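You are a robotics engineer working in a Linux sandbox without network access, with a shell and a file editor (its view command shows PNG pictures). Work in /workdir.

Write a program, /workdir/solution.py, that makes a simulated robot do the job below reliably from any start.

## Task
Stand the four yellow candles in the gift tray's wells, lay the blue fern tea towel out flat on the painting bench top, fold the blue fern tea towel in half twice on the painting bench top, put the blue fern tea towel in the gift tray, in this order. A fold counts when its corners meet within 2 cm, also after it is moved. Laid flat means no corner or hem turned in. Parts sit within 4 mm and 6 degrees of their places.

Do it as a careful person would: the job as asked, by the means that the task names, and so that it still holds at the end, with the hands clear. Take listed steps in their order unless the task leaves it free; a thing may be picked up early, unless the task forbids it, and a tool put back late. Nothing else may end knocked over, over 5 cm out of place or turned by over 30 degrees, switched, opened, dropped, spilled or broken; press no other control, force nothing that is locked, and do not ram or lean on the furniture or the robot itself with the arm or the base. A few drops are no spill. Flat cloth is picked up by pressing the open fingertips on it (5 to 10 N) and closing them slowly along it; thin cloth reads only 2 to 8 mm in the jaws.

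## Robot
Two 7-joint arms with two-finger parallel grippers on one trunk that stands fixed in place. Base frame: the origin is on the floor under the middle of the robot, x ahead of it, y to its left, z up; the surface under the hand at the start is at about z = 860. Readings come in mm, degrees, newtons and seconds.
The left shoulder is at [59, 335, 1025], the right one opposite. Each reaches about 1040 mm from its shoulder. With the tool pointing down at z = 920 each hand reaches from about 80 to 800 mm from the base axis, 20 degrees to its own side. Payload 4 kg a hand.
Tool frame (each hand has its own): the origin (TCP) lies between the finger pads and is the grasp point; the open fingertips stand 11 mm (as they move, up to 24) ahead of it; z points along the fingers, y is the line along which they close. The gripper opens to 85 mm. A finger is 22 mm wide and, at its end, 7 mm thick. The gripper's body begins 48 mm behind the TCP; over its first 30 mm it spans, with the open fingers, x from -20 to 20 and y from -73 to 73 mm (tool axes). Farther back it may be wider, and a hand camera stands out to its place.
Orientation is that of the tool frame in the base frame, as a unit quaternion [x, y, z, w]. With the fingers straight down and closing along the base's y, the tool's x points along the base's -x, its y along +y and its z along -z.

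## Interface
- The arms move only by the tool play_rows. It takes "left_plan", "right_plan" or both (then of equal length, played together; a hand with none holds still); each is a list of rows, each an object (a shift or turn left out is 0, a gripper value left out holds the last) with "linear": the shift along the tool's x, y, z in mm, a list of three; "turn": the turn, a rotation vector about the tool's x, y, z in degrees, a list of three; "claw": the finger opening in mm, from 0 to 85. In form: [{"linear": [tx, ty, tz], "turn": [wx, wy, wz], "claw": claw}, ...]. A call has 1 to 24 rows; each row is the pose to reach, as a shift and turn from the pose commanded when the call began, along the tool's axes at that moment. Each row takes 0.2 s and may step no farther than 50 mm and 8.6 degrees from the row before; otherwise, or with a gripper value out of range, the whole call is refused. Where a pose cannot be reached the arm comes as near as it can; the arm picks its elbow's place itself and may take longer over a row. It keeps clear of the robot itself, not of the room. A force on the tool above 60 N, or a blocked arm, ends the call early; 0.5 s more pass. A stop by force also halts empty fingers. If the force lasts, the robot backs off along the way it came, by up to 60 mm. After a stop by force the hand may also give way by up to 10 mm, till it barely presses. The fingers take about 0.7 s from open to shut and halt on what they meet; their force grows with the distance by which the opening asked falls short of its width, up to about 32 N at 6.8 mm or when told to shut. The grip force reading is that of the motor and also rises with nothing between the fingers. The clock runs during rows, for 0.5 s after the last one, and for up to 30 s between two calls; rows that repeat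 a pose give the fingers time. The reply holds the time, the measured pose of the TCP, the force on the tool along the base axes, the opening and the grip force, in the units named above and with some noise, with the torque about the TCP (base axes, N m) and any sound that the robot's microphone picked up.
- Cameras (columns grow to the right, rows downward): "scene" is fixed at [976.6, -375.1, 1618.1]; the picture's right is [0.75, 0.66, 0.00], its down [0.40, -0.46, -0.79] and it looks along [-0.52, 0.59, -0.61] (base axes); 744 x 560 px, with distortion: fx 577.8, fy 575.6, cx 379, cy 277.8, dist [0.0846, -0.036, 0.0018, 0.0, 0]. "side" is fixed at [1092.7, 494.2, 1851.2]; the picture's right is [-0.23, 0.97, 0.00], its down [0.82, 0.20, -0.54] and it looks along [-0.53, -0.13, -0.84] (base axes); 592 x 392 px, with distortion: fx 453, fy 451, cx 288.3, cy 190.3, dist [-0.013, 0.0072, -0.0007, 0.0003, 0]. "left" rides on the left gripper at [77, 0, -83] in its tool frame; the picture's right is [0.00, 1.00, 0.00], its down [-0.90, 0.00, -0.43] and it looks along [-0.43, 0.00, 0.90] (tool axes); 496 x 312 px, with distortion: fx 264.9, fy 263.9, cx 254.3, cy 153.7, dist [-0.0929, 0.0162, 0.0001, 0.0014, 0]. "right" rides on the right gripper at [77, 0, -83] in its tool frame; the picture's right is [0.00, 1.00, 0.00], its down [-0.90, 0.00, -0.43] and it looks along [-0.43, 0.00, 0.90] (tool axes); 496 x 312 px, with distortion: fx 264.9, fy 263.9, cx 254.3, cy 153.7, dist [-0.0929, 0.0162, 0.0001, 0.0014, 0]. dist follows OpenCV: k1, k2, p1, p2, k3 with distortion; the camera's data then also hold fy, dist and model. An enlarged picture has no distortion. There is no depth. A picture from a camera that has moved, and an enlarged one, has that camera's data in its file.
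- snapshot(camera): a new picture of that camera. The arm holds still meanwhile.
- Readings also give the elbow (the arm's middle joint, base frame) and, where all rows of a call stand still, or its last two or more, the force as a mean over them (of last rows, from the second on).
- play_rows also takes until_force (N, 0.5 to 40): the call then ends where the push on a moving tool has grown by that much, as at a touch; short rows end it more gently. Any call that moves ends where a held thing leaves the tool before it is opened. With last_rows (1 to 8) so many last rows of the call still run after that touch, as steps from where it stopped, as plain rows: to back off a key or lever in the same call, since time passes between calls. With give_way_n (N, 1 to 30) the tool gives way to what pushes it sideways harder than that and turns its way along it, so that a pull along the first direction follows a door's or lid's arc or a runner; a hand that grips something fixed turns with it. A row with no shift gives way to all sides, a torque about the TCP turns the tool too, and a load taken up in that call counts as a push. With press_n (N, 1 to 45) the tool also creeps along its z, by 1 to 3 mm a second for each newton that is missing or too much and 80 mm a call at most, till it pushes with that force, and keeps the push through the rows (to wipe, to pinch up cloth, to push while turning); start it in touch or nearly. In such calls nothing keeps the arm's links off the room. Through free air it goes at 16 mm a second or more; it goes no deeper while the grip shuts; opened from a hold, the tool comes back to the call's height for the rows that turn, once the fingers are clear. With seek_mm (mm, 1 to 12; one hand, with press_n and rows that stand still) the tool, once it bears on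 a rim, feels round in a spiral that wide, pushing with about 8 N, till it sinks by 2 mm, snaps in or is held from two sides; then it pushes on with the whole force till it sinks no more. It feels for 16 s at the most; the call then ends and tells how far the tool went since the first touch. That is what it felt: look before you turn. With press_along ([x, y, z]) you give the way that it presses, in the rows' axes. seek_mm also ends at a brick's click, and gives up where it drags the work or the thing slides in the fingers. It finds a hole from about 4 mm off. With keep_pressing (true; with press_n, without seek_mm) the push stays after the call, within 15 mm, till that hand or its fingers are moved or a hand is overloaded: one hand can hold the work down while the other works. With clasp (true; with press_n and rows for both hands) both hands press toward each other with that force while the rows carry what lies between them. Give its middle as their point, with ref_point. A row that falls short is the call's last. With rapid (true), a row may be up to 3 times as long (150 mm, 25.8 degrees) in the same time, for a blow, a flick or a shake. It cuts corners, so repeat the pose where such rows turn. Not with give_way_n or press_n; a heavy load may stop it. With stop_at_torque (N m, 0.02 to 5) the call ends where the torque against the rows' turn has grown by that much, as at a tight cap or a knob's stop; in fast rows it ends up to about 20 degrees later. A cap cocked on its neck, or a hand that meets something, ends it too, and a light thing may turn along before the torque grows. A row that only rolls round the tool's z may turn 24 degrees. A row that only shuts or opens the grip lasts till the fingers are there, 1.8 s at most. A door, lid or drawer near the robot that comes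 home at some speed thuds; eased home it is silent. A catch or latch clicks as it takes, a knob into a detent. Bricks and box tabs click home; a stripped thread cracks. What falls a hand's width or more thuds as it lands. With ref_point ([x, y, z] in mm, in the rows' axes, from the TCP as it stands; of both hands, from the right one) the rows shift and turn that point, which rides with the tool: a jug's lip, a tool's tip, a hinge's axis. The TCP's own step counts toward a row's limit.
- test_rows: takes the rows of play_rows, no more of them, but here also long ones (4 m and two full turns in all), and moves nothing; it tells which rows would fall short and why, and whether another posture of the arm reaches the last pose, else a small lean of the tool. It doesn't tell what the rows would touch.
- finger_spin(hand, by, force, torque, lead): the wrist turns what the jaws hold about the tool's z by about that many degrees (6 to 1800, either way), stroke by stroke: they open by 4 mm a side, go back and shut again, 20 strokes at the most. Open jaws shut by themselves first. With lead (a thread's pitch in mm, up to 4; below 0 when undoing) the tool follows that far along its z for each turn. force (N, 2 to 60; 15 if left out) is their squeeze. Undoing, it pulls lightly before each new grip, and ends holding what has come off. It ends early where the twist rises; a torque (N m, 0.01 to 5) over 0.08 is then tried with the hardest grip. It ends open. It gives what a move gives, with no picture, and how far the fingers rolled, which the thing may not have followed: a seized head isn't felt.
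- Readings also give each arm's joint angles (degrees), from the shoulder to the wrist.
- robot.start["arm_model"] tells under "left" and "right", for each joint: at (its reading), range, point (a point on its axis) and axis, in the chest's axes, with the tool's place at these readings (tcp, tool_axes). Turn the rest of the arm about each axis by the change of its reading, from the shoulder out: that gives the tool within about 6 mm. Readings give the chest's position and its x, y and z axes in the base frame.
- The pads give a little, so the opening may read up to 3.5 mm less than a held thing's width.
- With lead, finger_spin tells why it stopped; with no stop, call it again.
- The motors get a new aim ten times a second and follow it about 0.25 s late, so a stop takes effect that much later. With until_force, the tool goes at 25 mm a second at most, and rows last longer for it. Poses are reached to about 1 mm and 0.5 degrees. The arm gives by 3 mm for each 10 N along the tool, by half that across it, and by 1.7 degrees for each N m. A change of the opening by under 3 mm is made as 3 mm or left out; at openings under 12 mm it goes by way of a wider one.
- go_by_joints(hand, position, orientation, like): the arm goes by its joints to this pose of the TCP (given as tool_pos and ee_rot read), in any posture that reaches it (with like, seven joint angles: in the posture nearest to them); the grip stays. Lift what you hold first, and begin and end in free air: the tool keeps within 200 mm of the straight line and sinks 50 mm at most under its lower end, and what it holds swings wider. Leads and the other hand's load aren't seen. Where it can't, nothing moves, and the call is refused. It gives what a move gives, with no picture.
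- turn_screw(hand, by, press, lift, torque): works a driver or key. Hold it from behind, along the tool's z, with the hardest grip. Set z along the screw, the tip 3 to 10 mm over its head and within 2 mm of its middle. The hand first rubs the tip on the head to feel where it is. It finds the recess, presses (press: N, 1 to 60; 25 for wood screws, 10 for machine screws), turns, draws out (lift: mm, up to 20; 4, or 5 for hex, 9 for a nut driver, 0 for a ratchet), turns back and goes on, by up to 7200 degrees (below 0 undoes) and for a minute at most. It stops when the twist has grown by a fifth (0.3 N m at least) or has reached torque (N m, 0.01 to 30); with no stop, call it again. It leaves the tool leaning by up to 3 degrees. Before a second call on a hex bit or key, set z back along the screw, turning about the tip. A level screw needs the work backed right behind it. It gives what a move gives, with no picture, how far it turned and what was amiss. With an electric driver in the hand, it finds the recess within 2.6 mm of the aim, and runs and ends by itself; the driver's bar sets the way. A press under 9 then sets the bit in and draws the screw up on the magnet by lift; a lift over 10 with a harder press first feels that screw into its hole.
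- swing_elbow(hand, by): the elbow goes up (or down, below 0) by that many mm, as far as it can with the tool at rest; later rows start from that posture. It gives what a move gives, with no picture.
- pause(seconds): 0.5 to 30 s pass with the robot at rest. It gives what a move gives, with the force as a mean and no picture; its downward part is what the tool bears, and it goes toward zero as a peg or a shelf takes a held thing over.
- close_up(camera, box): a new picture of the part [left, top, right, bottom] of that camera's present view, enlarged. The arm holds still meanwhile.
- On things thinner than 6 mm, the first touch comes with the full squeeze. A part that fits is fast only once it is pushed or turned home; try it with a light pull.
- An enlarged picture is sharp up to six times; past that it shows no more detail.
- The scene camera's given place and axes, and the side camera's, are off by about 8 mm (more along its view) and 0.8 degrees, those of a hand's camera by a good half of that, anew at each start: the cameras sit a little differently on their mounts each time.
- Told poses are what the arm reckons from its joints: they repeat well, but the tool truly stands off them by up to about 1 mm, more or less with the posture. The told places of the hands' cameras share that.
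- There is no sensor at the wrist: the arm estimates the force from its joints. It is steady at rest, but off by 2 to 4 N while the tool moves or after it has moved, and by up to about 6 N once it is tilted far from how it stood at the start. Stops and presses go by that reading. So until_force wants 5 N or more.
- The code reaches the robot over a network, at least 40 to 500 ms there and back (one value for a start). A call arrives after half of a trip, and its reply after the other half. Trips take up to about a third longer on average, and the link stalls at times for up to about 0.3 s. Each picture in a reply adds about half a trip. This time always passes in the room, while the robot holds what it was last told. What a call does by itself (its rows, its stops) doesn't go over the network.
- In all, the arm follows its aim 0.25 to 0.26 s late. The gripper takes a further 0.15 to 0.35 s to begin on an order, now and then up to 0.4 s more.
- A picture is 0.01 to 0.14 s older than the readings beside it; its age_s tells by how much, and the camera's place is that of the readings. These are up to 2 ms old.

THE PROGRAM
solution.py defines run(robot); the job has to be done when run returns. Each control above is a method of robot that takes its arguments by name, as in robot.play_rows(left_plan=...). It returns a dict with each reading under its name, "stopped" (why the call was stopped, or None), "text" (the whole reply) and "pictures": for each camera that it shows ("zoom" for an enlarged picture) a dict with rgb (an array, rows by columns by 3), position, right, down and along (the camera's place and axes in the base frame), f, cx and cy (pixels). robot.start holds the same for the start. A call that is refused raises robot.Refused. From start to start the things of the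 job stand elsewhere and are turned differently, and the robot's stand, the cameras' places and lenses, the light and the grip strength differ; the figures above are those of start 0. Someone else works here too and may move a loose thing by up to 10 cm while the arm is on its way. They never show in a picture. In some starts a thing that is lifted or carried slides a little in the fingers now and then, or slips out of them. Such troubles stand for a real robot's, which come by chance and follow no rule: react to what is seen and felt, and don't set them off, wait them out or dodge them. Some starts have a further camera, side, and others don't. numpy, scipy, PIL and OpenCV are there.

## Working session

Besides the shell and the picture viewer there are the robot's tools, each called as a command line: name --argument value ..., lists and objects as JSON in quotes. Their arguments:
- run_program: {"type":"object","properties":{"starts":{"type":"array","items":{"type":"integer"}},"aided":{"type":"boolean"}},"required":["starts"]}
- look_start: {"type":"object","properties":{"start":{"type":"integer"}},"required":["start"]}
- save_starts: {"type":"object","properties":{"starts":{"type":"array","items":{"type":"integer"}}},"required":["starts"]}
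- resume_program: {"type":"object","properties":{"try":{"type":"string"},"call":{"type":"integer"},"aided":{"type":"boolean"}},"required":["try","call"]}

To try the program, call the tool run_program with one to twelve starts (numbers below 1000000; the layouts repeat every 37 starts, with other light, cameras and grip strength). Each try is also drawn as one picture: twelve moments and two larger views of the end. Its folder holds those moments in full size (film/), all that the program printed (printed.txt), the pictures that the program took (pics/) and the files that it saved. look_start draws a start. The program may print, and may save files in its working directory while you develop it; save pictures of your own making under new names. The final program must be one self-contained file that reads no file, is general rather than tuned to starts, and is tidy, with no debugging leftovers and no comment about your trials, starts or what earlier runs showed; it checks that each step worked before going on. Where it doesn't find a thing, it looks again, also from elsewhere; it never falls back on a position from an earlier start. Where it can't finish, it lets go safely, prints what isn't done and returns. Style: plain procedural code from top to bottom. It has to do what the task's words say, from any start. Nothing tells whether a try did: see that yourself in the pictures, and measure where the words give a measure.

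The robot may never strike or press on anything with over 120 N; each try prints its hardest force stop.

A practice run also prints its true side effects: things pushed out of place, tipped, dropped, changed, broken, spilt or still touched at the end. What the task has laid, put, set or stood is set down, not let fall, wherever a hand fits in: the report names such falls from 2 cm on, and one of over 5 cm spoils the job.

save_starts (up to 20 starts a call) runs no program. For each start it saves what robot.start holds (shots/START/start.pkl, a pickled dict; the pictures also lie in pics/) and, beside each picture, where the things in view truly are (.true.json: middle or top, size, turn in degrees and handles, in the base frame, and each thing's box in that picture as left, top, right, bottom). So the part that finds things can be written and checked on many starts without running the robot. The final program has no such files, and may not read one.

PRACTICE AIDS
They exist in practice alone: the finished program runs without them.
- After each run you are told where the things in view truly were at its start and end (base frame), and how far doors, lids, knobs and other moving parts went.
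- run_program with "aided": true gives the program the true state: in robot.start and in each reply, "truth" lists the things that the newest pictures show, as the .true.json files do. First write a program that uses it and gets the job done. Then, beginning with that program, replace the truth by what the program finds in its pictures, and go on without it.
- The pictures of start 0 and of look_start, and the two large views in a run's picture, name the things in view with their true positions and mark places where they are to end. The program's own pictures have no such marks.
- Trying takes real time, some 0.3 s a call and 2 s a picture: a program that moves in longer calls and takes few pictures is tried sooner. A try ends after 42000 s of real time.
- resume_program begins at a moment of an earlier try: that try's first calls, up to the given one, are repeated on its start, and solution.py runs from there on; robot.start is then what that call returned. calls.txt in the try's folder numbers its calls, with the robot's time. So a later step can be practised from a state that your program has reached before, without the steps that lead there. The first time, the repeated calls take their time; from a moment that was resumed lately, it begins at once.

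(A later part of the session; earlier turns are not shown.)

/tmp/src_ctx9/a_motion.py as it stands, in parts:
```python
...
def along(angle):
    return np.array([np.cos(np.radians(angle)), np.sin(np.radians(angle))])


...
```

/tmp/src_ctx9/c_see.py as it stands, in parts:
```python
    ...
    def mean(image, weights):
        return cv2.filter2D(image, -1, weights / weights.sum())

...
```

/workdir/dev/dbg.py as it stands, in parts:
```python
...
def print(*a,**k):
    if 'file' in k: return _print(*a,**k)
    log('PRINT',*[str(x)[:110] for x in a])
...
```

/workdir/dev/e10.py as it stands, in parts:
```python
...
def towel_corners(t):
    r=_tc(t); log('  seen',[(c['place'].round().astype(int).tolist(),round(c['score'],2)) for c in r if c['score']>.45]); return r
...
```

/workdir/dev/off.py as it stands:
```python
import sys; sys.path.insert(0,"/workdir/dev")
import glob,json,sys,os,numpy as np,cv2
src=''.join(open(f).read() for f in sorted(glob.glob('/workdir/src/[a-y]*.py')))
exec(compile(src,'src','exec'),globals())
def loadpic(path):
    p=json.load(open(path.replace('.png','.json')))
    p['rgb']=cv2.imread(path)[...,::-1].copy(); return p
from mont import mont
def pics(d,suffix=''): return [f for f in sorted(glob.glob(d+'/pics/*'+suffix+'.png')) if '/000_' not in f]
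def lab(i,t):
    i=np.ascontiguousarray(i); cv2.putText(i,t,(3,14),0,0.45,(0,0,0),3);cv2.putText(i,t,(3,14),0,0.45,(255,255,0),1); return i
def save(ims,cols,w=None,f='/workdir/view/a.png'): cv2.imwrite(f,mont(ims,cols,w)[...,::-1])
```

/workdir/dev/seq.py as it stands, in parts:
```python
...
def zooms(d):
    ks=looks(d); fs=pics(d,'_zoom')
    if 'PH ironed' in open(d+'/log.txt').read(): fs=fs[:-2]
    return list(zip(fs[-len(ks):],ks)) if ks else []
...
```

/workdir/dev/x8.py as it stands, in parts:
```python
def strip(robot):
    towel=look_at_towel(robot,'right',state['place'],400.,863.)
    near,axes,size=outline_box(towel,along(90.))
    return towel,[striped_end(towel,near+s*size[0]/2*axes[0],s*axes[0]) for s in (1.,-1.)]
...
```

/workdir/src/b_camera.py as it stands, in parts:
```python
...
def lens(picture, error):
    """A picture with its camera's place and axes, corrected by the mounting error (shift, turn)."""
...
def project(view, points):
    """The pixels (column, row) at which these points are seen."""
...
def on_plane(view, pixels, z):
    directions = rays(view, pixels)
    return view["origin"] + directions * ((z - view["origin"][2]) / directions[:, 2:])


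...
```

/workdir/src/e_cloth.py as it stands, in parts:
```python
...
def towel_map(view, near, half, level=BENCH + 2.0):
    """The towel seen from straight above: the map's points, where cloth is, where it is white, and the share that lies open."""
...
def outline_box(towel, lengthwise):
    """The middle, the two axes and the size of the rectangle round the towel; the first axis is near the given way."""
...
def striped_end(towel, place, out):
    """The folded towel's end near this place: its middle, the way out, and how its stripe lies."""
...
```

View /workdir/view/a.png

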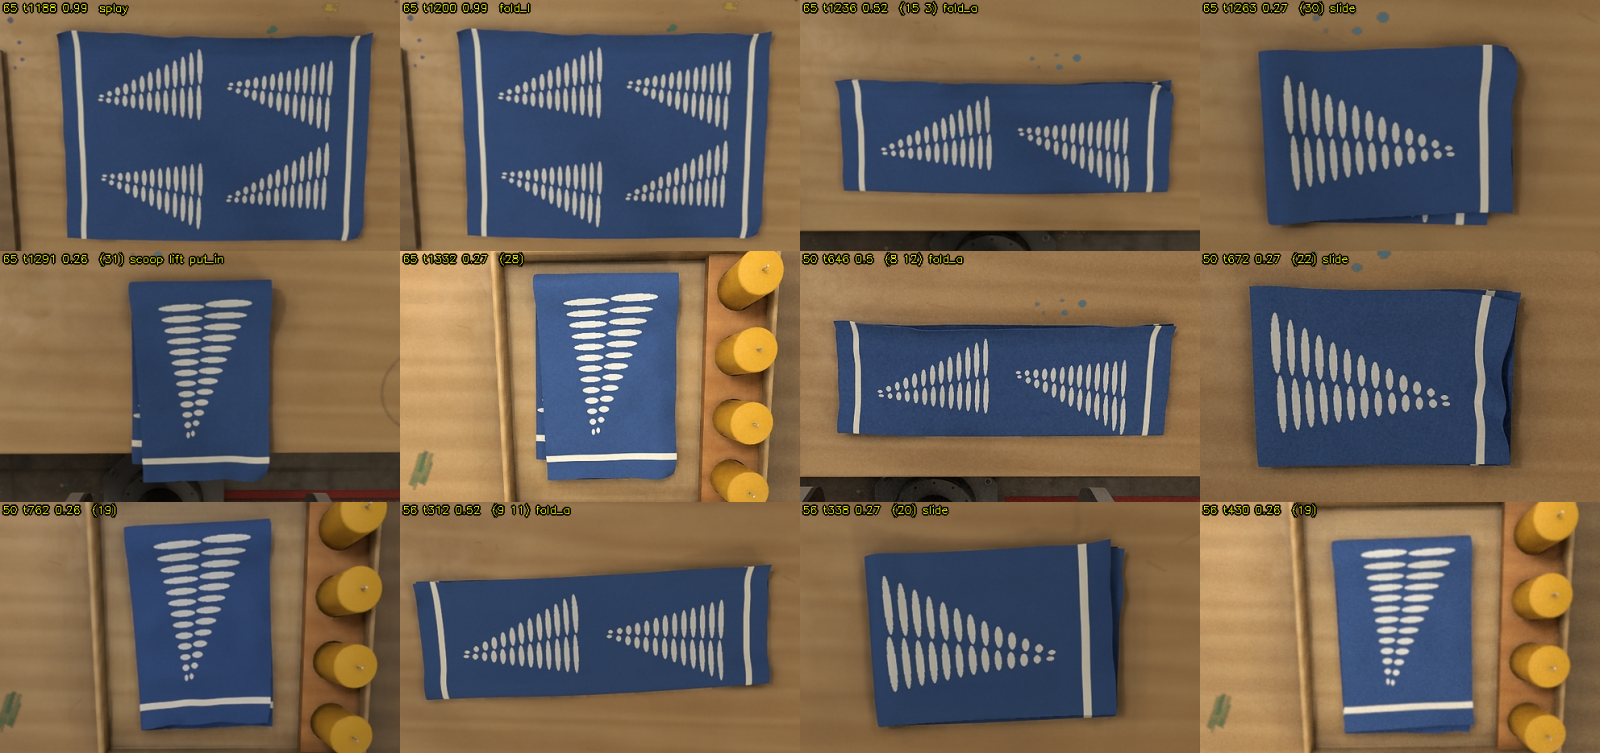

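```bash
cd /workdir; cat dev/seq.py | head -30; cat > dev/k21.py <<'E'
# flat looks before fold 1: scale against truth, stripe distance; corner heights against the packet's
exec(open('/workdir/dev/seq.py').read().split("if __name__")[0])
for d in sys.argv[1:]:
    Z=zooms(d)
    for i,(f,k) in enumerate(Z):
        if not k['note'].strip().startswith('fold_l') or 'Q' not in k: continue
        Q=np.array(k['Q'],float); v=lens(loadpic(f),k['err']); t=towel_map(v,Q[:,:2].mean(0),np.array([175.,240.]))
        m,ax,size=outline_box(t,along(90.)); W=(t['points'][t['white']]-m)@ax.T
        ends=[striped_end(t,m+s*size[0]/2*ax[0],s*ax[0]) for s in (1.,-1.)]
        sd=np.linalg.norm(ends[0]['place']-ends[0]['hem']*ends[0]['out']-ends[1]['place']+ends[1]['hem']*ends[1]['out'])
        C=np.array([c['place'] for c in towel_corners(t)[:4]]); o=[np.argmin(np.linalg.norm(C-q[:2],axis=1)) for q in Q]; C=C[o]
        Qp=on_plane(v,project(v,Q),862.)[:,:2]
        sc=np.linalg.norm(C-C.mean(0),axis=1).sum()/np.linalg.norm(Qp-Qp.mean(0),axis=1).sum()
        fl=np.argmax(Q[:,0]+Q[:,1]); nl=np.argmax(-Q[:,0]+Q[:,1])
        P=[z[1] for z in Z[i+1:i+4] if z[1].get('level')==865]
        print(d[5:8],d.split('start')[1],k['t'],'fw %5.1f scale %.3f stripes %.1f spans %.0f %.0f area %.3f | farleft z %d nearleft z %d'%(k['err'][2],sc,sd,ends[0]['span'],ends[1]['span'],t['open'],Q[fl,2],Q[nl,2]),'-> top z %d second %d'%(P[0]['Q'][fl][2],P[0]['Q'][nl][2]) if P else '', '|',' '.join(z[1]['note'].strip()[:6] for z in Z[max(i-3,0):i]))
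E
python3 dev/k21.py runs/068_start* runs/050_start*
```

```text
# seq.py run_dir... : plan views of every towel look with true corners (digits) and next pinch points
exec(open('/workdir/dev/off.py').read())
import re,ast
def looks(d):
    L=open(d+'/log.txt').read().split('\n'); out=[]
    for l in L:
        if ' SEE ' in l:
            out.append({'t':l[1:l.index('.')],'pinch':[],'note':''})
            if '[' in l[8:]: out[-1]['err']=np.array(ast.literal_eval(l[l.index('[',8):l.rindex(']')+1])); out[-1]['level']=float(l.split()[-1])
        elif out and ' corners ' in l and 'Q' not in out[-1]:
            out[-1]['Q']=ast.literal_eval(l[l.index('[[' ):l.index(']]')+2]); out[-1]['open']=l.split('open ')[1].split()[0]
        elif out and ' pinch ' in l:
            out[-1]['pinch']+=[(h,float(x),float(y),float(a)) for h,x,y,a in re.findall(r'(left|right):\(\[([-\d.]+), ([-\d.]+)\],([-\d.]+)',l)]
        elif out and 'PRINT' in l: out[-1]['note']+=' !'+l.split('again:')[-1][4:20]
        elif out and ' DO ' in l: out[-1]['note']+=' '+l.split()[-1][:6]
        elif out and 'lifted' in l: out[-1]['note']+='^'
        elif out and ' PH ' not in l and (' spread ' in l or ' pairs ' in l): out[-1]['note']+=' ('+l.split(None,2)[2]+')'
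    return out
def zooms(d):
    ks=looks(d); fs=pics(d,'_zoom')
    if 'PH ironed' in open(d+'/log.txt').read(): fs=fs[:-2]
    return list(zip(fs[-len(ks):],ks)) if ks else []
def plan(f,k,half=(200,260),step=1.7,err=np.zeros(6)):
    v=lens(loadpic(f),k.get('err',err)); H,W=v['rgb'].shape[:2]
    c=on_plane(v,[[W/2,H/2]],BENCH)[0]; P=grid(c,half,k.get('level',862),step)
    im=np.ascontiguousarray(sample(v,v['rgb'],P)[::-1,::-1]); H,W=im.shape[:2]
    px=lambda p:(int(W-1-(p[1]-P[0,0,1])/step),int(H-1-(p[0]-P[0,0,0])/step))
    for i,q in enumerate(k.get('Q',[])): cv2.putText(im,str(i),tuple(np.add(px(q),(-4,4)).tolist()),0,0.4,(255,60,60),1)
    for h,x,y,a in k['pinch']:
        p=np.array([x,y]); cv2.line(im,px(p-20*along(a+90)),px(p+20*along(a+90)),(0,255,0) if h=='left' else (255,0,255),2)
068 150 606 fw  -0.8 scale 1.003 stripes 333.4 spans 255 252 area 1.005 | farleft z 861 nearleft z 865 -> top z 881 second 867 | lay lay turn_b
068 154 639 fw   4.3 scale 1.002 stripes 329.9 spans 252 249 area 0.985 | farleft z 861 nearleft z 861 -> top z 873 second 868 | lay lay smooth
068 154 1126 fw   4.3 scale 1.004 stripes 332.4 spans 255 253 area 1.007 | farleft z 873 nearleft z 861 -> top z 868 second 863 | smooth lay splay
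068 156 282 fw   1.6 scale 0.999 stripes 331.0 spans 255 250 area 0.998 | farleft z 861 nearleft z 866 -> top z 879 second 867 | lay splay smooth
068 159 238 fw  -2.9 scale 0.999 stripes 331.7 spans 252 250 area 0.991 | farleft z 861 nearleft z 861 -> top z 877 second 865 | drag lay smooth
068 161 383 fw  -5.6 scale 0.999 stripes 331.6 spans 254 253 area 1.002 | farleft z 872 nearleft z 861  | lay splay lay
068 161 579 fw  -5.6 scale 0.998 stripes 331.2 spans 255 253 area 0.997 | farleft z 867 nearleft z 861  | lay lay lay
068 161 889 fw  -5.6 scale 0.997 stripes 332.3 spans 250 254 area 1.003 | farleft z 861 nearleft z 874 -> top z 861 second 863 | lay lay lay
068 161 1393 fw  -5.6 scale 1.000 stripes 332.7 spans 251 252 area 0.994 | farleft z 870 nearleft z 869  | splay smooth smooth
068 161 1608 fw  -5.6 scale 1.000 stripes 332.1 spans 257 251 area 0.988 | farleft z 868 nearleft z 875 -> top z 876 second 878 | drag^ lay lay
068 163 506 fw  -2.7 scale 0.998 stripes 331.8 spans 253 256 area 1.003 | farleft z 861 nearleft z 867  | drag^ lay lay
068 163 916 fw  -2.7 scale 0.997 stripes 331.3 spans 250 253 area 0.991 | farleft z 862 nearleft z 868 -> top z 879 second 867 | splay splay splay
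068 163 1453 fw  -2.7 scale 0.999 stripes 332.8 spans 251 252 area 1.005 | farleft z 862 nearleft z 861 -> top z 871 second 863 | drag lay lay
068 165 382 fw -10.6 scale 0.979 stripes 326.9 spans 249 251 area 0.967 | farleft z 870 nearleft z 861 -> top z 864 second 863 | lay smooth smooth
068 165 735 fw -10.6 scale 0.985 stripes 327.3 spans 253 246 area 0.967 | farleft z 861 nearleft z 861 -> top z 872 second 868 | splay splay smooth
068 165 1200 fw -10.6 scale 0.982 stripes 327.2 spans 253 247 area 0.968 | farleft z 874 nearleft z 861 -> top z 863 second 861 | lay smooth splay
068 167 371 fw   1.3 scale 0.994 stripes 332.0 spans 256 251 area 0.999 | farleft z 872 nearleft z 861 -> top z 865 second 864 | lay lay lay
068 170 462 fw  -0.5 scale 0.998 stripes 331.8 spans 255 255 area 1.013 | farleft z 872 nearleft z 869 -> top z 868 second 869 | splay lay lay
068 175 431 fw  -6.8 scale 0.996 stripes 332.5 spans 250 253 area 0.994 | farleft z 879 nearleft z 861 -> top z 866 second 864 | lay lay splay
068 179 356 fw  -2.4 scale 1.000 stripes 331.2 spans 251 255 area 1.002 | farleft z 867 nearleft z 861 -> top z 868 second 861 | lay lay smooth
068 179 623 fw  -2.4 scale 1.001 stripes 333.4 spans 252 249 area 1.010 | farleft z 870 nearleft z 864 -> top z 871 second 868 | drag^ lay lay
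068 182 383 fw  -3.6 scale 0.997 stripes 331.0 spans 254 253 area 1.000 | farleft z 869 nearleft z 861 -> top z 861 second 867 | drag^ lay lay
068 182 700 fw  -3.6 scale 0.998 stripes 333.3 spans 251 254 area 0.994 | farleft z 873 nearleft z 867 -> top z 867 second 870 | lay lay smooth
050 100 271 fw   1.8 scale 0.999 stripes 331.4 spans 253 255 area 1.002 | farleft z 872 nearleft z 861 -> top z 865 second 863 | lay lay
050 100 720 fw   1.8 scale 1.002 stripes 334.6 spans 256 252 area 1.011 | farleft z 876 nearleft z 863 -> top z 861 second 865 | lay smooth smooth
050 100 1024 fw   1.8 scale 1.003 stripes 333.1 spans 254 252 area 1.011 | farleft z 876 nearleft z 863  | lay lay lay
050 100 1223 fw   1.8 scale 1.004 stripes 333.3 spans 249 251 area 0.999 | farleft z 871 nearleft z 861 -> top z 867 second 864 | lay lay lay
050 101 448 fw   5.3 scale 0.997 stripes 330.5 spans 254 254 area 0.994 | farleft z 873 nearleft z 864  | smooth smooth lay
050 101 572 fw   5.3 scale 0.999 stripes 332.7 spans 253 255 area 1.002 | farleft z 873 nearleft z 862  | fold_l (15 7) lay
050 101 930 fw   5.3 scale 1.000 stripes 330.7 spans 251 255 area 0.995 | farleft z 862 nearleft z 861  | lay lay smooth
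050 103 369 fw   0.1 scale 0.999 stripes 331.4 spans 255 254 area 1.004 | farleft z 871 nearleft z 864 -> top z 872 second 868 | drag lay lay
050 104 310 fw  12.8 scale 0.999 stripes 331.6 spans 255 256 area 1.004 | farleft z 872 nearleft z 868 -> top z 869 second 872 | smooth smooth lay
050 106 242 fw  -0.6 scale 0.998 stripes 332.1 spans 256 253 area 1.005 | farleft z 871 nearleft z 871 -> top z 873 second 865 | drag lay lay
050 106 489 fw  -0.6 scale 0.996 stripes 330.2 spans 257 251 area 0.988 | farleft z 868 nearleft z 861 -> top z 874 second 861 | lay lay lay
050 107 432 fw  -0.7 scale 1.003 stripes 331.3 spans 255 255 area 1.003 | farleft z 865 nearleft z 861 -> top z 867 second 861 | lay smooth lay
050 107 777 fw  -0.7 scale 0.997 stripes 331.7 spans 255 254 area 1.000 | farleft z 868 nearleft z 864 -> top z 869 second 869 | lay lay lay
050 109 503 fw   9.4 scale 0.999 stripes 332.8 spans 255 253 area 1.004 | farleft z 863 nearleft z 861 -> top z 874 second 861 | lay lay smooth
050 109 819 fw   9.4 scale 0.999 stripes 331.9 spans 254 251 area 0.996 | farleft z 861 nearleft z 861 -> top z 877 second 864 | lay smooth smooth
050 109 1104 fw   9.4 scale 1.003 stripes 331.6 spans 253 256 area 1.003 | farleft z 861 nearleft z 861  | lay lay smooth
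050 112 356 fw  -7.1 scale 1.002 stripes 333.8 spans 254 256 area 1.008 | farleft z 861 nearleft z 871 -> top z 871 second 861 | drag lay smooth
050 112 1131 fw  -7.1 scale 1.004 stripes 335.4 spans 241 256 area 1.010 | farleft z 864 nearleft z 882  | lay smooth smooth
050 115 415 fw   1.2 scale 0.996 stripes 331.6 spans 257 253 area 0.998 | farleft z 861 nearleft z 862 -> top z 887 second 868 | smooth smooth lay
050 115 709 fw   1.2 scale 0.999 stripes 330.6 spans 254 247 area 0.981 | farleft z 861 nearleft z 861 -> top z 872 second 865 | smooth smooth lay
050 116 320 fw  -0.8 scale 0.997 stripes 330.8 spans 259 255 area 1.008 | farleft z 870 nearleft z 861 -> top z 870 second 868 | drag lay lay
050 116 808 fw  -0.8 scale 0.997 stripes 332.0 spans 253 253 area 0.996 | farleft z 875 nearleft z 861 -> top z 871 second 868 | lay lay smooth
050 118 598 fw   2.5 scale 1.003 stripes 333.6 spans 255 256 area 1.002 | farleft z 861 nearleft z 861 -> top z 880 second 861 | smooth lay smooth
050 118 1007 fw   2.5 scale 1.001 stripes 332.7 spans 253 256 area 0.996 | farleft z 861 nearleft z 861 -> top z 880 second 861 | smooth smooth lay
050 118 1299 fw   2.5 scale 1.003 stripes 332.8 spans 253 257 area 1.002 | farleft z 861 nearleft z 861 -> top z 881 second 861 | lay smooth smooth
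```

```bash
cd /workdir; wc -l src/*.py; ls runs | tail -20
```

```text
  269 src/a_motion.py
  171 src/b_camera.py
  168 src/c_see.py
  226 src/d_candles.py
  186 src/e_cloth.py
  654 src/f_towel.py
 1674 total
060_start112
061_start112
062_start112
063_start112
064_start112
065_start112
066_start112
067_start112
068_start150
068_start154
068_start156
068_start159
068_start161
068_start163
068_start165
068_start167
068_start170
068_start175
068_start179
068_start182
```

```bash
cd /workdir; cat src/a_motion.py src/b_camera.py
```

```text
from itertools import combinations

import cv2
import numpy as np
from scipy import ndimage
from scipy.optimize import least_squares
from scipy.spatial.transform import Rotation

HANDS = ("left", "right")
SHOULDER = {"left": np.array([60.0, 330.0, 1025.0]), "right": np.array([60.0, -330.0, 1025.0])}
SIDE = {"left": 1.0, "right": -1.0}
UPPER_ARM, FOREARM, WRIST_TO_TIP = 420.8, 314.4, 333.5
TIP = 24.0          # the shut fingertips stand this far ahead of the TCP
REACH = 716.0       # shoulder to wrist, with a margin
EYE = np.array([77.0, 0.0, -83.0])      # the hand camera, in the axes of its tool
FINGER_DEPTH = 119.9     # from the hand camera to the open fingertips' inner corners, along its view
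SLACK = np.array([18.0, 18.0, 6.0, 2.5, 2.5, 2.5])      # of a hand camera on its mount, in mm and degrees
UP = np.array([0.0, 0.0, 1.0])

BENCH = 860.0
TRAY_FLOOR, RACK, TRAY_RIM = BENCH + 12.0, BENCH + 24.0, BENCH + 34.0      # the rack is the strip with the wells
WELL_RADIUS, WELL_PITCH = 19.0, 58.5
CANDLE_RADIUS, CANDLE_LENGTH = 17.5, 60.0

TOWEL_LENGTH, TOWEL_WIDTH = 380.0, 250.0
STRIPE = 20.5       # from a short hem to the middle of its white stripe
PLEAT = 32.0        # from the fingertips to the hem that they hold
GATHER = 12.0       # a pinch draws the rest of the cloth this far toward the hem
OVERHANG = 30.0     # of the folded towel over the bench's edge, where it is taken by its faces
INSET = 13.0        # from that edge to the fingers that slide it there
SCOOP = np.array([50.0, 0.0])       # the fingers' lean for that
PATIENCE = 2700.0       # seconds, after which the towel is given up
STEP = 1.25         # of the towel's map

state = {}


class GiveUp(Exception):
    """The job cannot be carried on."""


class Setback(Exception):
    """A step went wrong and has to be begun again."""


def attempt(step, *arguments, **options):
    """Take a step that only tidies up, as far as it goes."""
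    try:
        step(*arguments, **options)
    except Setback as setback:
        print("Cut short:", setback)


# ---------------------------------------------------------------- poses and motion
# A pose is (tip, yaw, tilt): the point between the shut fingertips, the heading of the
# hand's camera side, and the lean of the fingers from straight down as an (x, y) vector.

def unit(v):
    v = np.asarray(v, float)
    return v / max(np.linalg.norm(v), 1e-9)


def heading(v):
    return float(np.degrees(np.arctan2(v[1], v[0])))


def along(angle):
    return np.array([np.cos(np.radians(angle)), np.sin(np.radians(angle))])


def wrap(angle):
    return (angle + 180.0) % 360.0 - 180.0


def at(xy, z):
    return np.array([xy[0], xy[1], z], float)


def azimuth(hand, point):
    return heading(np.asarray(point[:2]) - SHOULDER[hand][:2])


def swing(tilt):
    return Rotation.from_rotvec(np.radians([tilt[1], -tilt[0], 0.0])).as_matrix()


def tool_axes(yaw, tilt):
    c, s = along(yaw)
    return swing(tilt) @ np.array([[c, s, 0.0], [s, -c, 0.0], [0.0, 0.0, -1.0]])


def reachable(hand, tip, tilt, nearest=0.0):
    """Whether the arm, elbow up, holds the fingertips there with that lean."""
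    lean = np.radians(np.linalg.norm(tilt))
    fingers = at(unit(tilt) * np.sin(lean), -np.cos(lean))
    wrist = tip - WRIST_TO_TIP * fingers - SHOULDER[hand]
    span = np.linalg.norm(wrist)
    if not max(nearest, 110.0) < span < REACH:
        return False
    bend = np.arccos((FOREARM ** 2 + span ** 2 - UPPER_ARM ** 2) / (2 * FOREARM * span))
    rise = np.arcsin(wrist[2] / span) - bend
    forearm = at(unit(wrist[:2]) * np.cos(rise), np.sin(rise))
    return forearm @ fingers > np.cos(np.radians(111.0))


def within_reach(hand, tip, tilt):
    """The lean, increased away from the shoulder as far as the reach needs it."""
    away = along(azimuth(hand, tip))
    for extra in np.arange(0.0, 90.0, 0.5):
        if reachable(hand, tip, tilt + extra * away):
            return tilt + extra * away
    return tilt


def keep(reply):
    if "left_tool_pos" in reply:
        state["reading"] = reply
    return reply


def reading(hand, name):
    return np.array(state["reading"][hand + "_" + name], float)


def tool_frame(hand):
    return reading(hand, "tool_pos"), Rotation.from_quat(reading(hand, "ee_rot")).as_matrix()


def pose_of(hand):
    tcp, axes = tool_frame(hand)
    tip = tcp + TIP * axes[:, 2]
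    tilt = unit(axes[:2, 2]) * np.degrees(np.arccos(np.clip(-axes[2, 2], -1.0, 1.0)))
    yaw = heading((swing(tilt).T @ axes)[:2, 0])
    return tip, near_yaw(hand, tip, yaw), tilt


def near_yaw(hand, tip, yaw):
    """The same heading, counted so that the wrist never rolls through its limit."""
    return azimuth(hand, tip) + wrap(yaw - azimuth(hand, tip))


def row_to(hand, tip, axes, claw):
    tcp, now = tool_frame(hand)
    row = {"linear": (now.T @ (tip - TIP * axes[:, 2] - tcp)).round(2).tolist(),
           "turn": np.degrees(Rotation.from_matrix(now.T @ axes).as_rotvec()).round(2).tolist()}
    if claw is not None:
        row["claw"] = float(np.clip(claw, 0.0, 85.0))
    return row


def to(tip=None, yaw=None, tilt=None, claw=None):
    """A waypoint; what is left out stays as it is."""
    return tip, yaw, tilt, claw


def move(robot, paths, speed=240.0, within=16.0, idle=None, **options):
    """Move one or both hands through waypoints, in step. Returns whether a touch that was asked for ended it."""
    paths = {hand: path if isinstance(path, list) else [path] for hand, path in paths.items()}
    now = {hand: pose_of(hand) for hand in paths}
    steps = {hand: [] for hand in paths}
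    for index in range(max(len(path) for path in paths.values())):
        goals, claws = {}, {}
        for hand, path in paths.items():
            tip, yaw, tilt, claws[hand] = path[index] if index < len(path) else to()
            tip = now[hand][0] if tip is None else np.asarray(tip, float)
            yaw = now[hand][1] if yaw is None else near_yaw(hand, tip, yaw)
            tilt = now[hand][2] if tilt is None else np.zeros(2) + tilt
            goals[hand] = tip, yaw, within_reach(hand, tip, tilt)
        count = max(1, *(int(np.ceil(np.linalg.norm(goals[h][0] - now[h][0]) / (0.2 * speed))) for h in paths))
        while True:
            legs = {hand: leg(hand, now[hand], goals[hand], count) for hand in paths}
            if all(small_steps(frames) for frames in legs.values()) or count > 80:
                break
            count += 1
        for hand in paths:
            steps[hand] += [(tip, axes, claws[hand]) for tip, axes in legs[hand][1:]]
        now = goals
    total = len(steps[next(iter(paths))])
    size = int(np.ceil(total / np.ceil(total / 24)))
    for first in range(0, total, size):
        plans = {hand + "_plan": [row_to(hand, *step) for step in steps[hand][first:first + size]] for hand in paths}
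        try:
            stopped = keep(robot.play_rows(**plans, **options))["stopped"]
        except robot.Refused as refusal:
            stopped = str(refusal)
        if stopped and "as was asked" in stopped:
            return True
        if stopped:
            raise Setback(stopped)
        for hand in paths:
            if np.linalg.norm(pose_of(hand)[0] - steps[hand][:first + size][-1][0]) > (within if hand != idle else 90.0):
                raise Setback("the %s hand fell short" % hand)
    return False


def leg(hand, start, goal, count):
    frames = [(start[0], tool_axes(start[1], start[2]))]
    for k in range(1, count + 1):
        tip, yaw, tilt = (a + (b - a) * k / count for a, b in zip(start, goal))
        frames.append((tip, tool_axes(yaw, within_reach(hand, tip, tilt))))
    return frames


def small_steps(frames):
    for (tip_a, a), (tip_b, b) in zip(frames, frames[1:]):
        turn = np.degrees(np.arccos(np.clip((np.trace(a.T @ b) - 1) / 2, -1.0, 1.0)))
        if turn > 7.7 or np.linalg.norm(tip_b - TIP * b[:, 2] - tip_a + TIP * a[:, 2]) > 46.0:
            return False
    return True


def roll(robot, yaws):
    """Roll the hands about their own axes to these headings; quicker than a general turn."""
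    turns = {hand: pose_of(hand)[1] - near_yaw(hand, pose_of(hand)[0], yaw) for hand, yaw in yaws.items()}
    roll_by(robot, turns)


def roll_by(robot, turns):
    count = int(np.ceil(max(abs(turn) for turn in turns.values()) / 23.0))
    if count:
        keep(robot.play_rows(**{hand + "_plan": [{"turn": [0.0, 0.0, turn * k / count]} for k in range(1, count + 1)]
                                for hand, turn in turns.items()}))


def unwind_wrists(robot):
    """Bring both wrist rolls to the middle of their range."""
    roll_by(robot, {hand: -reading(hand, "joint angles")[6] * SIDE[hand] for hand in HANDS})


def untwist(robot, hand):
    """Where an arm has twisted itself, take it back to its plain posture, elbow up, well above the bench."""
    joints, (tip, yaw, _) = reading(hand, "joint angles"), pose_of(hand)
    if abs(joints[0]) > 120.0 or abs(joints[2]) > (60.0 if tip[2] > BENCH + 200.0 else 75.0):
        like = [-SIDE[hand] * azimuth(hand, tip), 25.0, 0.0, 70.0, 0.0, 85.0, SIDE[hand] * (azimuth(hand, tip) - yaw)]
        rise(robot, [hand], 205.0)
        try:
            keep(robot.go_by_joints(hand=hand, position=reading(hand, "tool_pos").tolist(),
                                    orientation=reading(hand, "ee_rot").tolist(), like=like))
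        except robot.Refused:
            pass
        if tip[2] < BENCH + 200.0:
            move(robot, {hand: to(tip)})


def rise(robot, hands, height):
    """Take the hands straight up to this height over the bench, where they are lower."""
    paths = {hand: to(at(pose_of(hand)[0], BENCH + height)) for hand in hands if pose_of(hand)[0][2] < BENCH + height - 5.0}
    if paths:
        move(robot, paths, within=40.0)


def parked(hand):
    return to([330.0, 680.0 * SIDE[hand], BENCH + 320.0], 40.0 * SIDE[hand], 0.0, 85.0)


def other(hand):
    return HANDS[1 - HANDS.index(hand)]


def grip(robot, hands, opening, **options):
    rows = [{"claw": float(opening)}]
    keep(robot.play_rows(**{hand + "_plan": rows for hand in hands}, **options))


def touch_down(robot, hand, lowest):
    """Lower the hand gently till it, or what it holds, bears on something. Returns the fingertips' height."""
    move(robot, {hand: to(at(pose_of(hand)[0], lowest))}, speed=13.0, until_force=6.5)
    return pose_of(hand)[0][2]


# ---------------------------------------------------------------- the hand cameras

def lens(picture, error):
    """A picture with its camera's place and axes, corrected by the mounting error (shift, turn)."""
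    axes = np.array([picture["right"], picture["down"], picture["along"]], float).T
    return {"rgb": picture["rgb"],
            "origin": np.array(picture["position"], float) + axes @ error[:3],
            "axes": axes @ Rotation.from_rotvec(np.radians(error[3:6])).as_matrix(),
            "matrix": np.array([[picture["f"], 0.0, picture["cx"]],
                                [0.0, picture.get("fy", picture["f"]), picture["cy"]], [0.0, 0.0, 1.0]]),
            "dist": np.array(picture.get("dist", [0.0] * 5), float)}


def project(view, points):
    """The pixels (column, row) at which these points are seen."""
    local = (np.asarray(points, float) - view["origin"]) @ view["axes"]
    depth = np.maximum(local[..., 2], 1e-3)
    x, y = local[..., 0] / depth, local[..., 1] / depth
    k1, k2, p1, p2 = view["dist"][:4]
    r2 = np.minimum(x * x + y * y, 2.5)
    gain = 1.0 + k1 * r2 + k2 * r2 * r2
    bent = np.stack([x * gain + 2 * p1 * x * y + p2 * (r2 + 2 * x * x),
                     y * gain + p1 * (r2 + 2 * y * y) + 2 * p2 * x * y], -1)
    return bent * np.diag(view["matrix"])[:2] + view["matrix"][:2, 2]


def rays(view, pixels):
    flat = cv2.undistortPoints(np.asarray(pixels, float).reshape(-1, 1, 2), view["matrix"], view["dist"])[:, 0]
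    directions = np.column_stack([flat, np.ones(len(flat))]) @ view["axes"].T
    return directions / np.linalg.norm(directions, axis=1, keepdims=True)


def on_plane(view, pixels, z):
    directions = rays(view, pixels)
    return view["origin"] + directions * ((z - view["origin"][2]) / directions[:, 2:])


def grid(centre, half, z, step):
    """Points on a level plane; the first index runs along x and the second along y."""
    half = np.zeros(2) + half
    x, y = (centre[k] + np.arange(-half[k], half[k] + step / 2, step) for k in (0, 1))
    return np.stack(np.broadcast_arrays(x[:, None], y[None, :], float(z)), -1)


def sample(view, image, points):
    """What the image of this view holds at a grid of points; 0 outside the picture."""
    pixels = np.clip(project(view, points), -9.0, 9999.0).astype(np.float32)
    return cv2.remap(image, pixels[..., 0], pixels[..., 1], cv2.INTER_LINEAR)


def viewpoint(hand, target, distance, yaw=0.0, claw=85.0):
    """A waypoint from which the hand's camera sees the target, clear of the fingers."""
    away = along(azimuth(hand, target))
    for slant in np.arange(0.0, 60.0, 3.0):
        eye = target + distance * at(-away * np.sin(np.radians(slant)), np.cos(np.radians(slant)))
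        tilt = 17.0 * along(yaw) + slant * away
        tip = eye + tool_axes(yaw, tilt) @ (TIP * UP - EYE)
        if reachable(hand, tip, tilt):
            break
    return to(tip, yaw, tilt, claw)


def take_picture(robot, hand):
    picture = keep(robot.snapshot(camera=hand))["pictures"][hand]
    state["lightest"][hand] = np.maximum(state["lightest"][hand], picture["rgb"].max(2))
    return picture


def snapshot(robot, hand):
    return lens(take_picture(robot, hand), state["error"][hand])


def look_at(robot, hand, target, distance, yaw=0.0, claw=85.0):
    """Take the hand's camera over the target, as nearly as the arm can. Returns its view."""
    rise(robot, [hand], 110.0)
    move(robot, {hand: viewpoint(hand, target, distance, yaw, claw)}, within=150.0)
    untwist(robot, hand)
    return snapshot(robot, hand)


def close_up(robot, hand, target, half):
    """An enlarged picture of the square round the target."""
    tcp, axes = tool_frame(hand)
    view = dict(state["lens"][hand], origin=tcp + axes @ EYE, axes=axes @ state["lens"][hand]["axes"])
    rows, columns = view["rgb"].shape[:2]
    pixels = project(view, grid(target, half, target[2], 2 * np.min(half) / 4)).reshape(-1, 2)
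    low, high = pixels.min(0), pixels.max(0)
    size = np.array([columns, rows]) * np.clip(np.max((high - low) / [columns, rows]), 1 / 6, 0.95)
    low = np.clip((low + high - size) / 2, 0.0, [columns, rows] - size)
    reply = keep(robot.close_up(camera=hand, box=np.concatenate([low, low + size]).astype(int).tolist()))
    return lens(reply["pictures"]["zoom"], state["error"][hand])


def learn_lenses(robot):
    """Keep each hand camera's data in the axes of its tool."""
    state["error"] = {hand: np.zeros(6) for hand in HANDS}
    state["lens"], state["lightest"], state["finger row"] = {}, {}, {}
    for hand in HANDS:
        view = lens(robot.start["pictures"][hand], state["error"][hand])
        state["lens"][hand] = dict(view, axes=tool_frame(hand)[1].T @ view["axes"])
        state["lightest"][hand] = view["rgb"].max(2)


def matches(first, second, points):
    """Pixels of the same small marks in two views, found on the plane of these points."""
    images, seen = [], np.ones(points.shape[:2], np.uint8)
    for view in (first, second):
        grey = np.log(view["rgb"][..., 0].astype(np.float32) + 30.0)
        free = np.ones(grey.shape, np.uint8)
        free[int(0.6 * len(free)):] = 0
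        seen &= sample(view, free, points)
        detail = sample(view, grey, points)
        detail = cv2.GaussianBlur(detail, (0, 0), 1.2) - cv2.GaussianBlur(detail, (0, 0), 8.0)
        images.append((128.0 + 120.0 * np.tanh(3.0 * detail)).astype(np.uint8))
    distinct = cv2.cornerMinEigenVal(images[0], 9) > 2e-4
    marks = cv2.goodFeaturesToTrack(images[0], 200, 0.001, 9, mask=cv2.erode(seen, np.ones((21, 21))) & distinct, blockSize=9)
    pairs = []
    if marks is not None:
        there = cv2.calcOpticalFlowPyrLK(*images, marks, None, winSize=(17, 17), maxLevel=2)[0]
        back = cv2.calcOpticalFlowPyrLK(*images[::-1], there, None, winSize=(17, 17), maxLevel=2)[0]
        for a, b, c in zip(marks[:, 0], there[:, 0], back[:, 0]):
            if np.linalg.norm(c - a) < 0.3 and np.linalg.norm(b - a) < 30.0:
                patches = [cv2.getRectSubPix(image, (17, 17), p.tolist()) for image, p in zip(images, (a, b))]
                if cv2.matchTemplate(*patches, cv2.TM_CCOEFF_NORMED)[0, 0] > 0.85:
                    pairs.append([[a[1], a[0], 0.0], [b[1], b[0], 0.0]])
    places = points[0, 0] + np.reshape(pairs, (-1, 2, 3)) * (points[1, 0, 0] - points[0, 0, 0])
    return project(first, places[:, 0]), project(second, places[:, 1])


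def fingers_in(view, lightest):
    """How far forward of its told place the camera sits, and the row from which the fingers hide the view.

    The open fingers are what has stayed dark in all of this camera's pictures."""
    rows, columns = lightest.shape
    corner = np.array([columns // 7, rows * 5 // 9])
    light = cv2.resize(lightest[corner[1]:rows * 5 // 6, corner[0]:-corner[0]].astype(np.float32), None, fx=4, fy=4)
    dark = cv2.morphologyEx((light < np.percentile(light, [4, 70]) @ [0.6, 0.4]).astype(np.uint8), cv2.MORPH_OPEN, disc(8.0))
    blobs = ndimage.label(dark)[0]
    fingers = [corner + np.argwhere(blobs == np.bincount(side[side > 0], minlength=1).argmax())[:, ::-1] / 4.0
               for side in np.array_split(blobs[-1], 2)]
    tips = rays(view, [fingers[0][fingers[0][:, 0].argmax()], fingers[1][fingers[1][:, 0].argmin()]]) @ view["axes"]
    forward = FINGER_DEPTH - 85.0 / max(np.diff(tips[:, 0] / tips[:, 2])[0], 0.1)
    return forward * (abs(forward) < 14.0), max(min(finger[:, 1].min() for finger in fingers), 0.6 * rows)


def mounting_error(pictures, expected, level, pair_up):
    """The error of a hand camera's mounting that brings the marks of all pictures together on a level plane."""
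    error = expected
    for scale in (6.0, 0.7):
        views = [lens(picture, error) for picture in pictures]
        pairs = [(i, j, *pair_up(views[i], views[j])) for i, j in combinations(range(len(views)), 2)]

        def misses(guess):
            views = [lens(picture, guess) for picture in pictures]
            gaps = [(on_plane(views[i], a, level) - on_plane(views[j], b, level))[:, :2].ravel() * 330.0 / (330.0 - guess[2])
                    for i, j, a, b in pairs if len(a)]
            return np.concatenate(gaps + [np.tile((guess - expected) / [40.0, 40.0, 10.0, 5.0, 5.0, 5.0], 10)])

        error = least_squares(misses, error, bounds=(expected - SLACK, expected + SLACK), loss="cauchy", f_scale=scale).x
    return error


def calibrate(robot, hand, target, pair_up, shifts=()):
    """Look at the target with the hand turned both ways, and from beside it, to learn how its camera sits."""
    pictures = []
    for yaw, shift in [(65.0, 0.0), *((0.0, shift) for shift in shifts), (-65.0, 0.0)]:
        move(robot, {hand: viewpoint(hand, target + [0.0, shift, 0.0], 330.0, yaw + azimuth(hand, target) / 2)}, within=150.0)
        pictures.append(take_picture(robot, hand))
    forward, state["finger row"][hand] = fingers_in(state["lens"][hand], state["lightest"][hand])
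    state["error"][hand] = mounting_error(pictures, np.array([0.0, 0.0, forward, 0.0, 0.0, 0.0]), target[2], pair_up)
```

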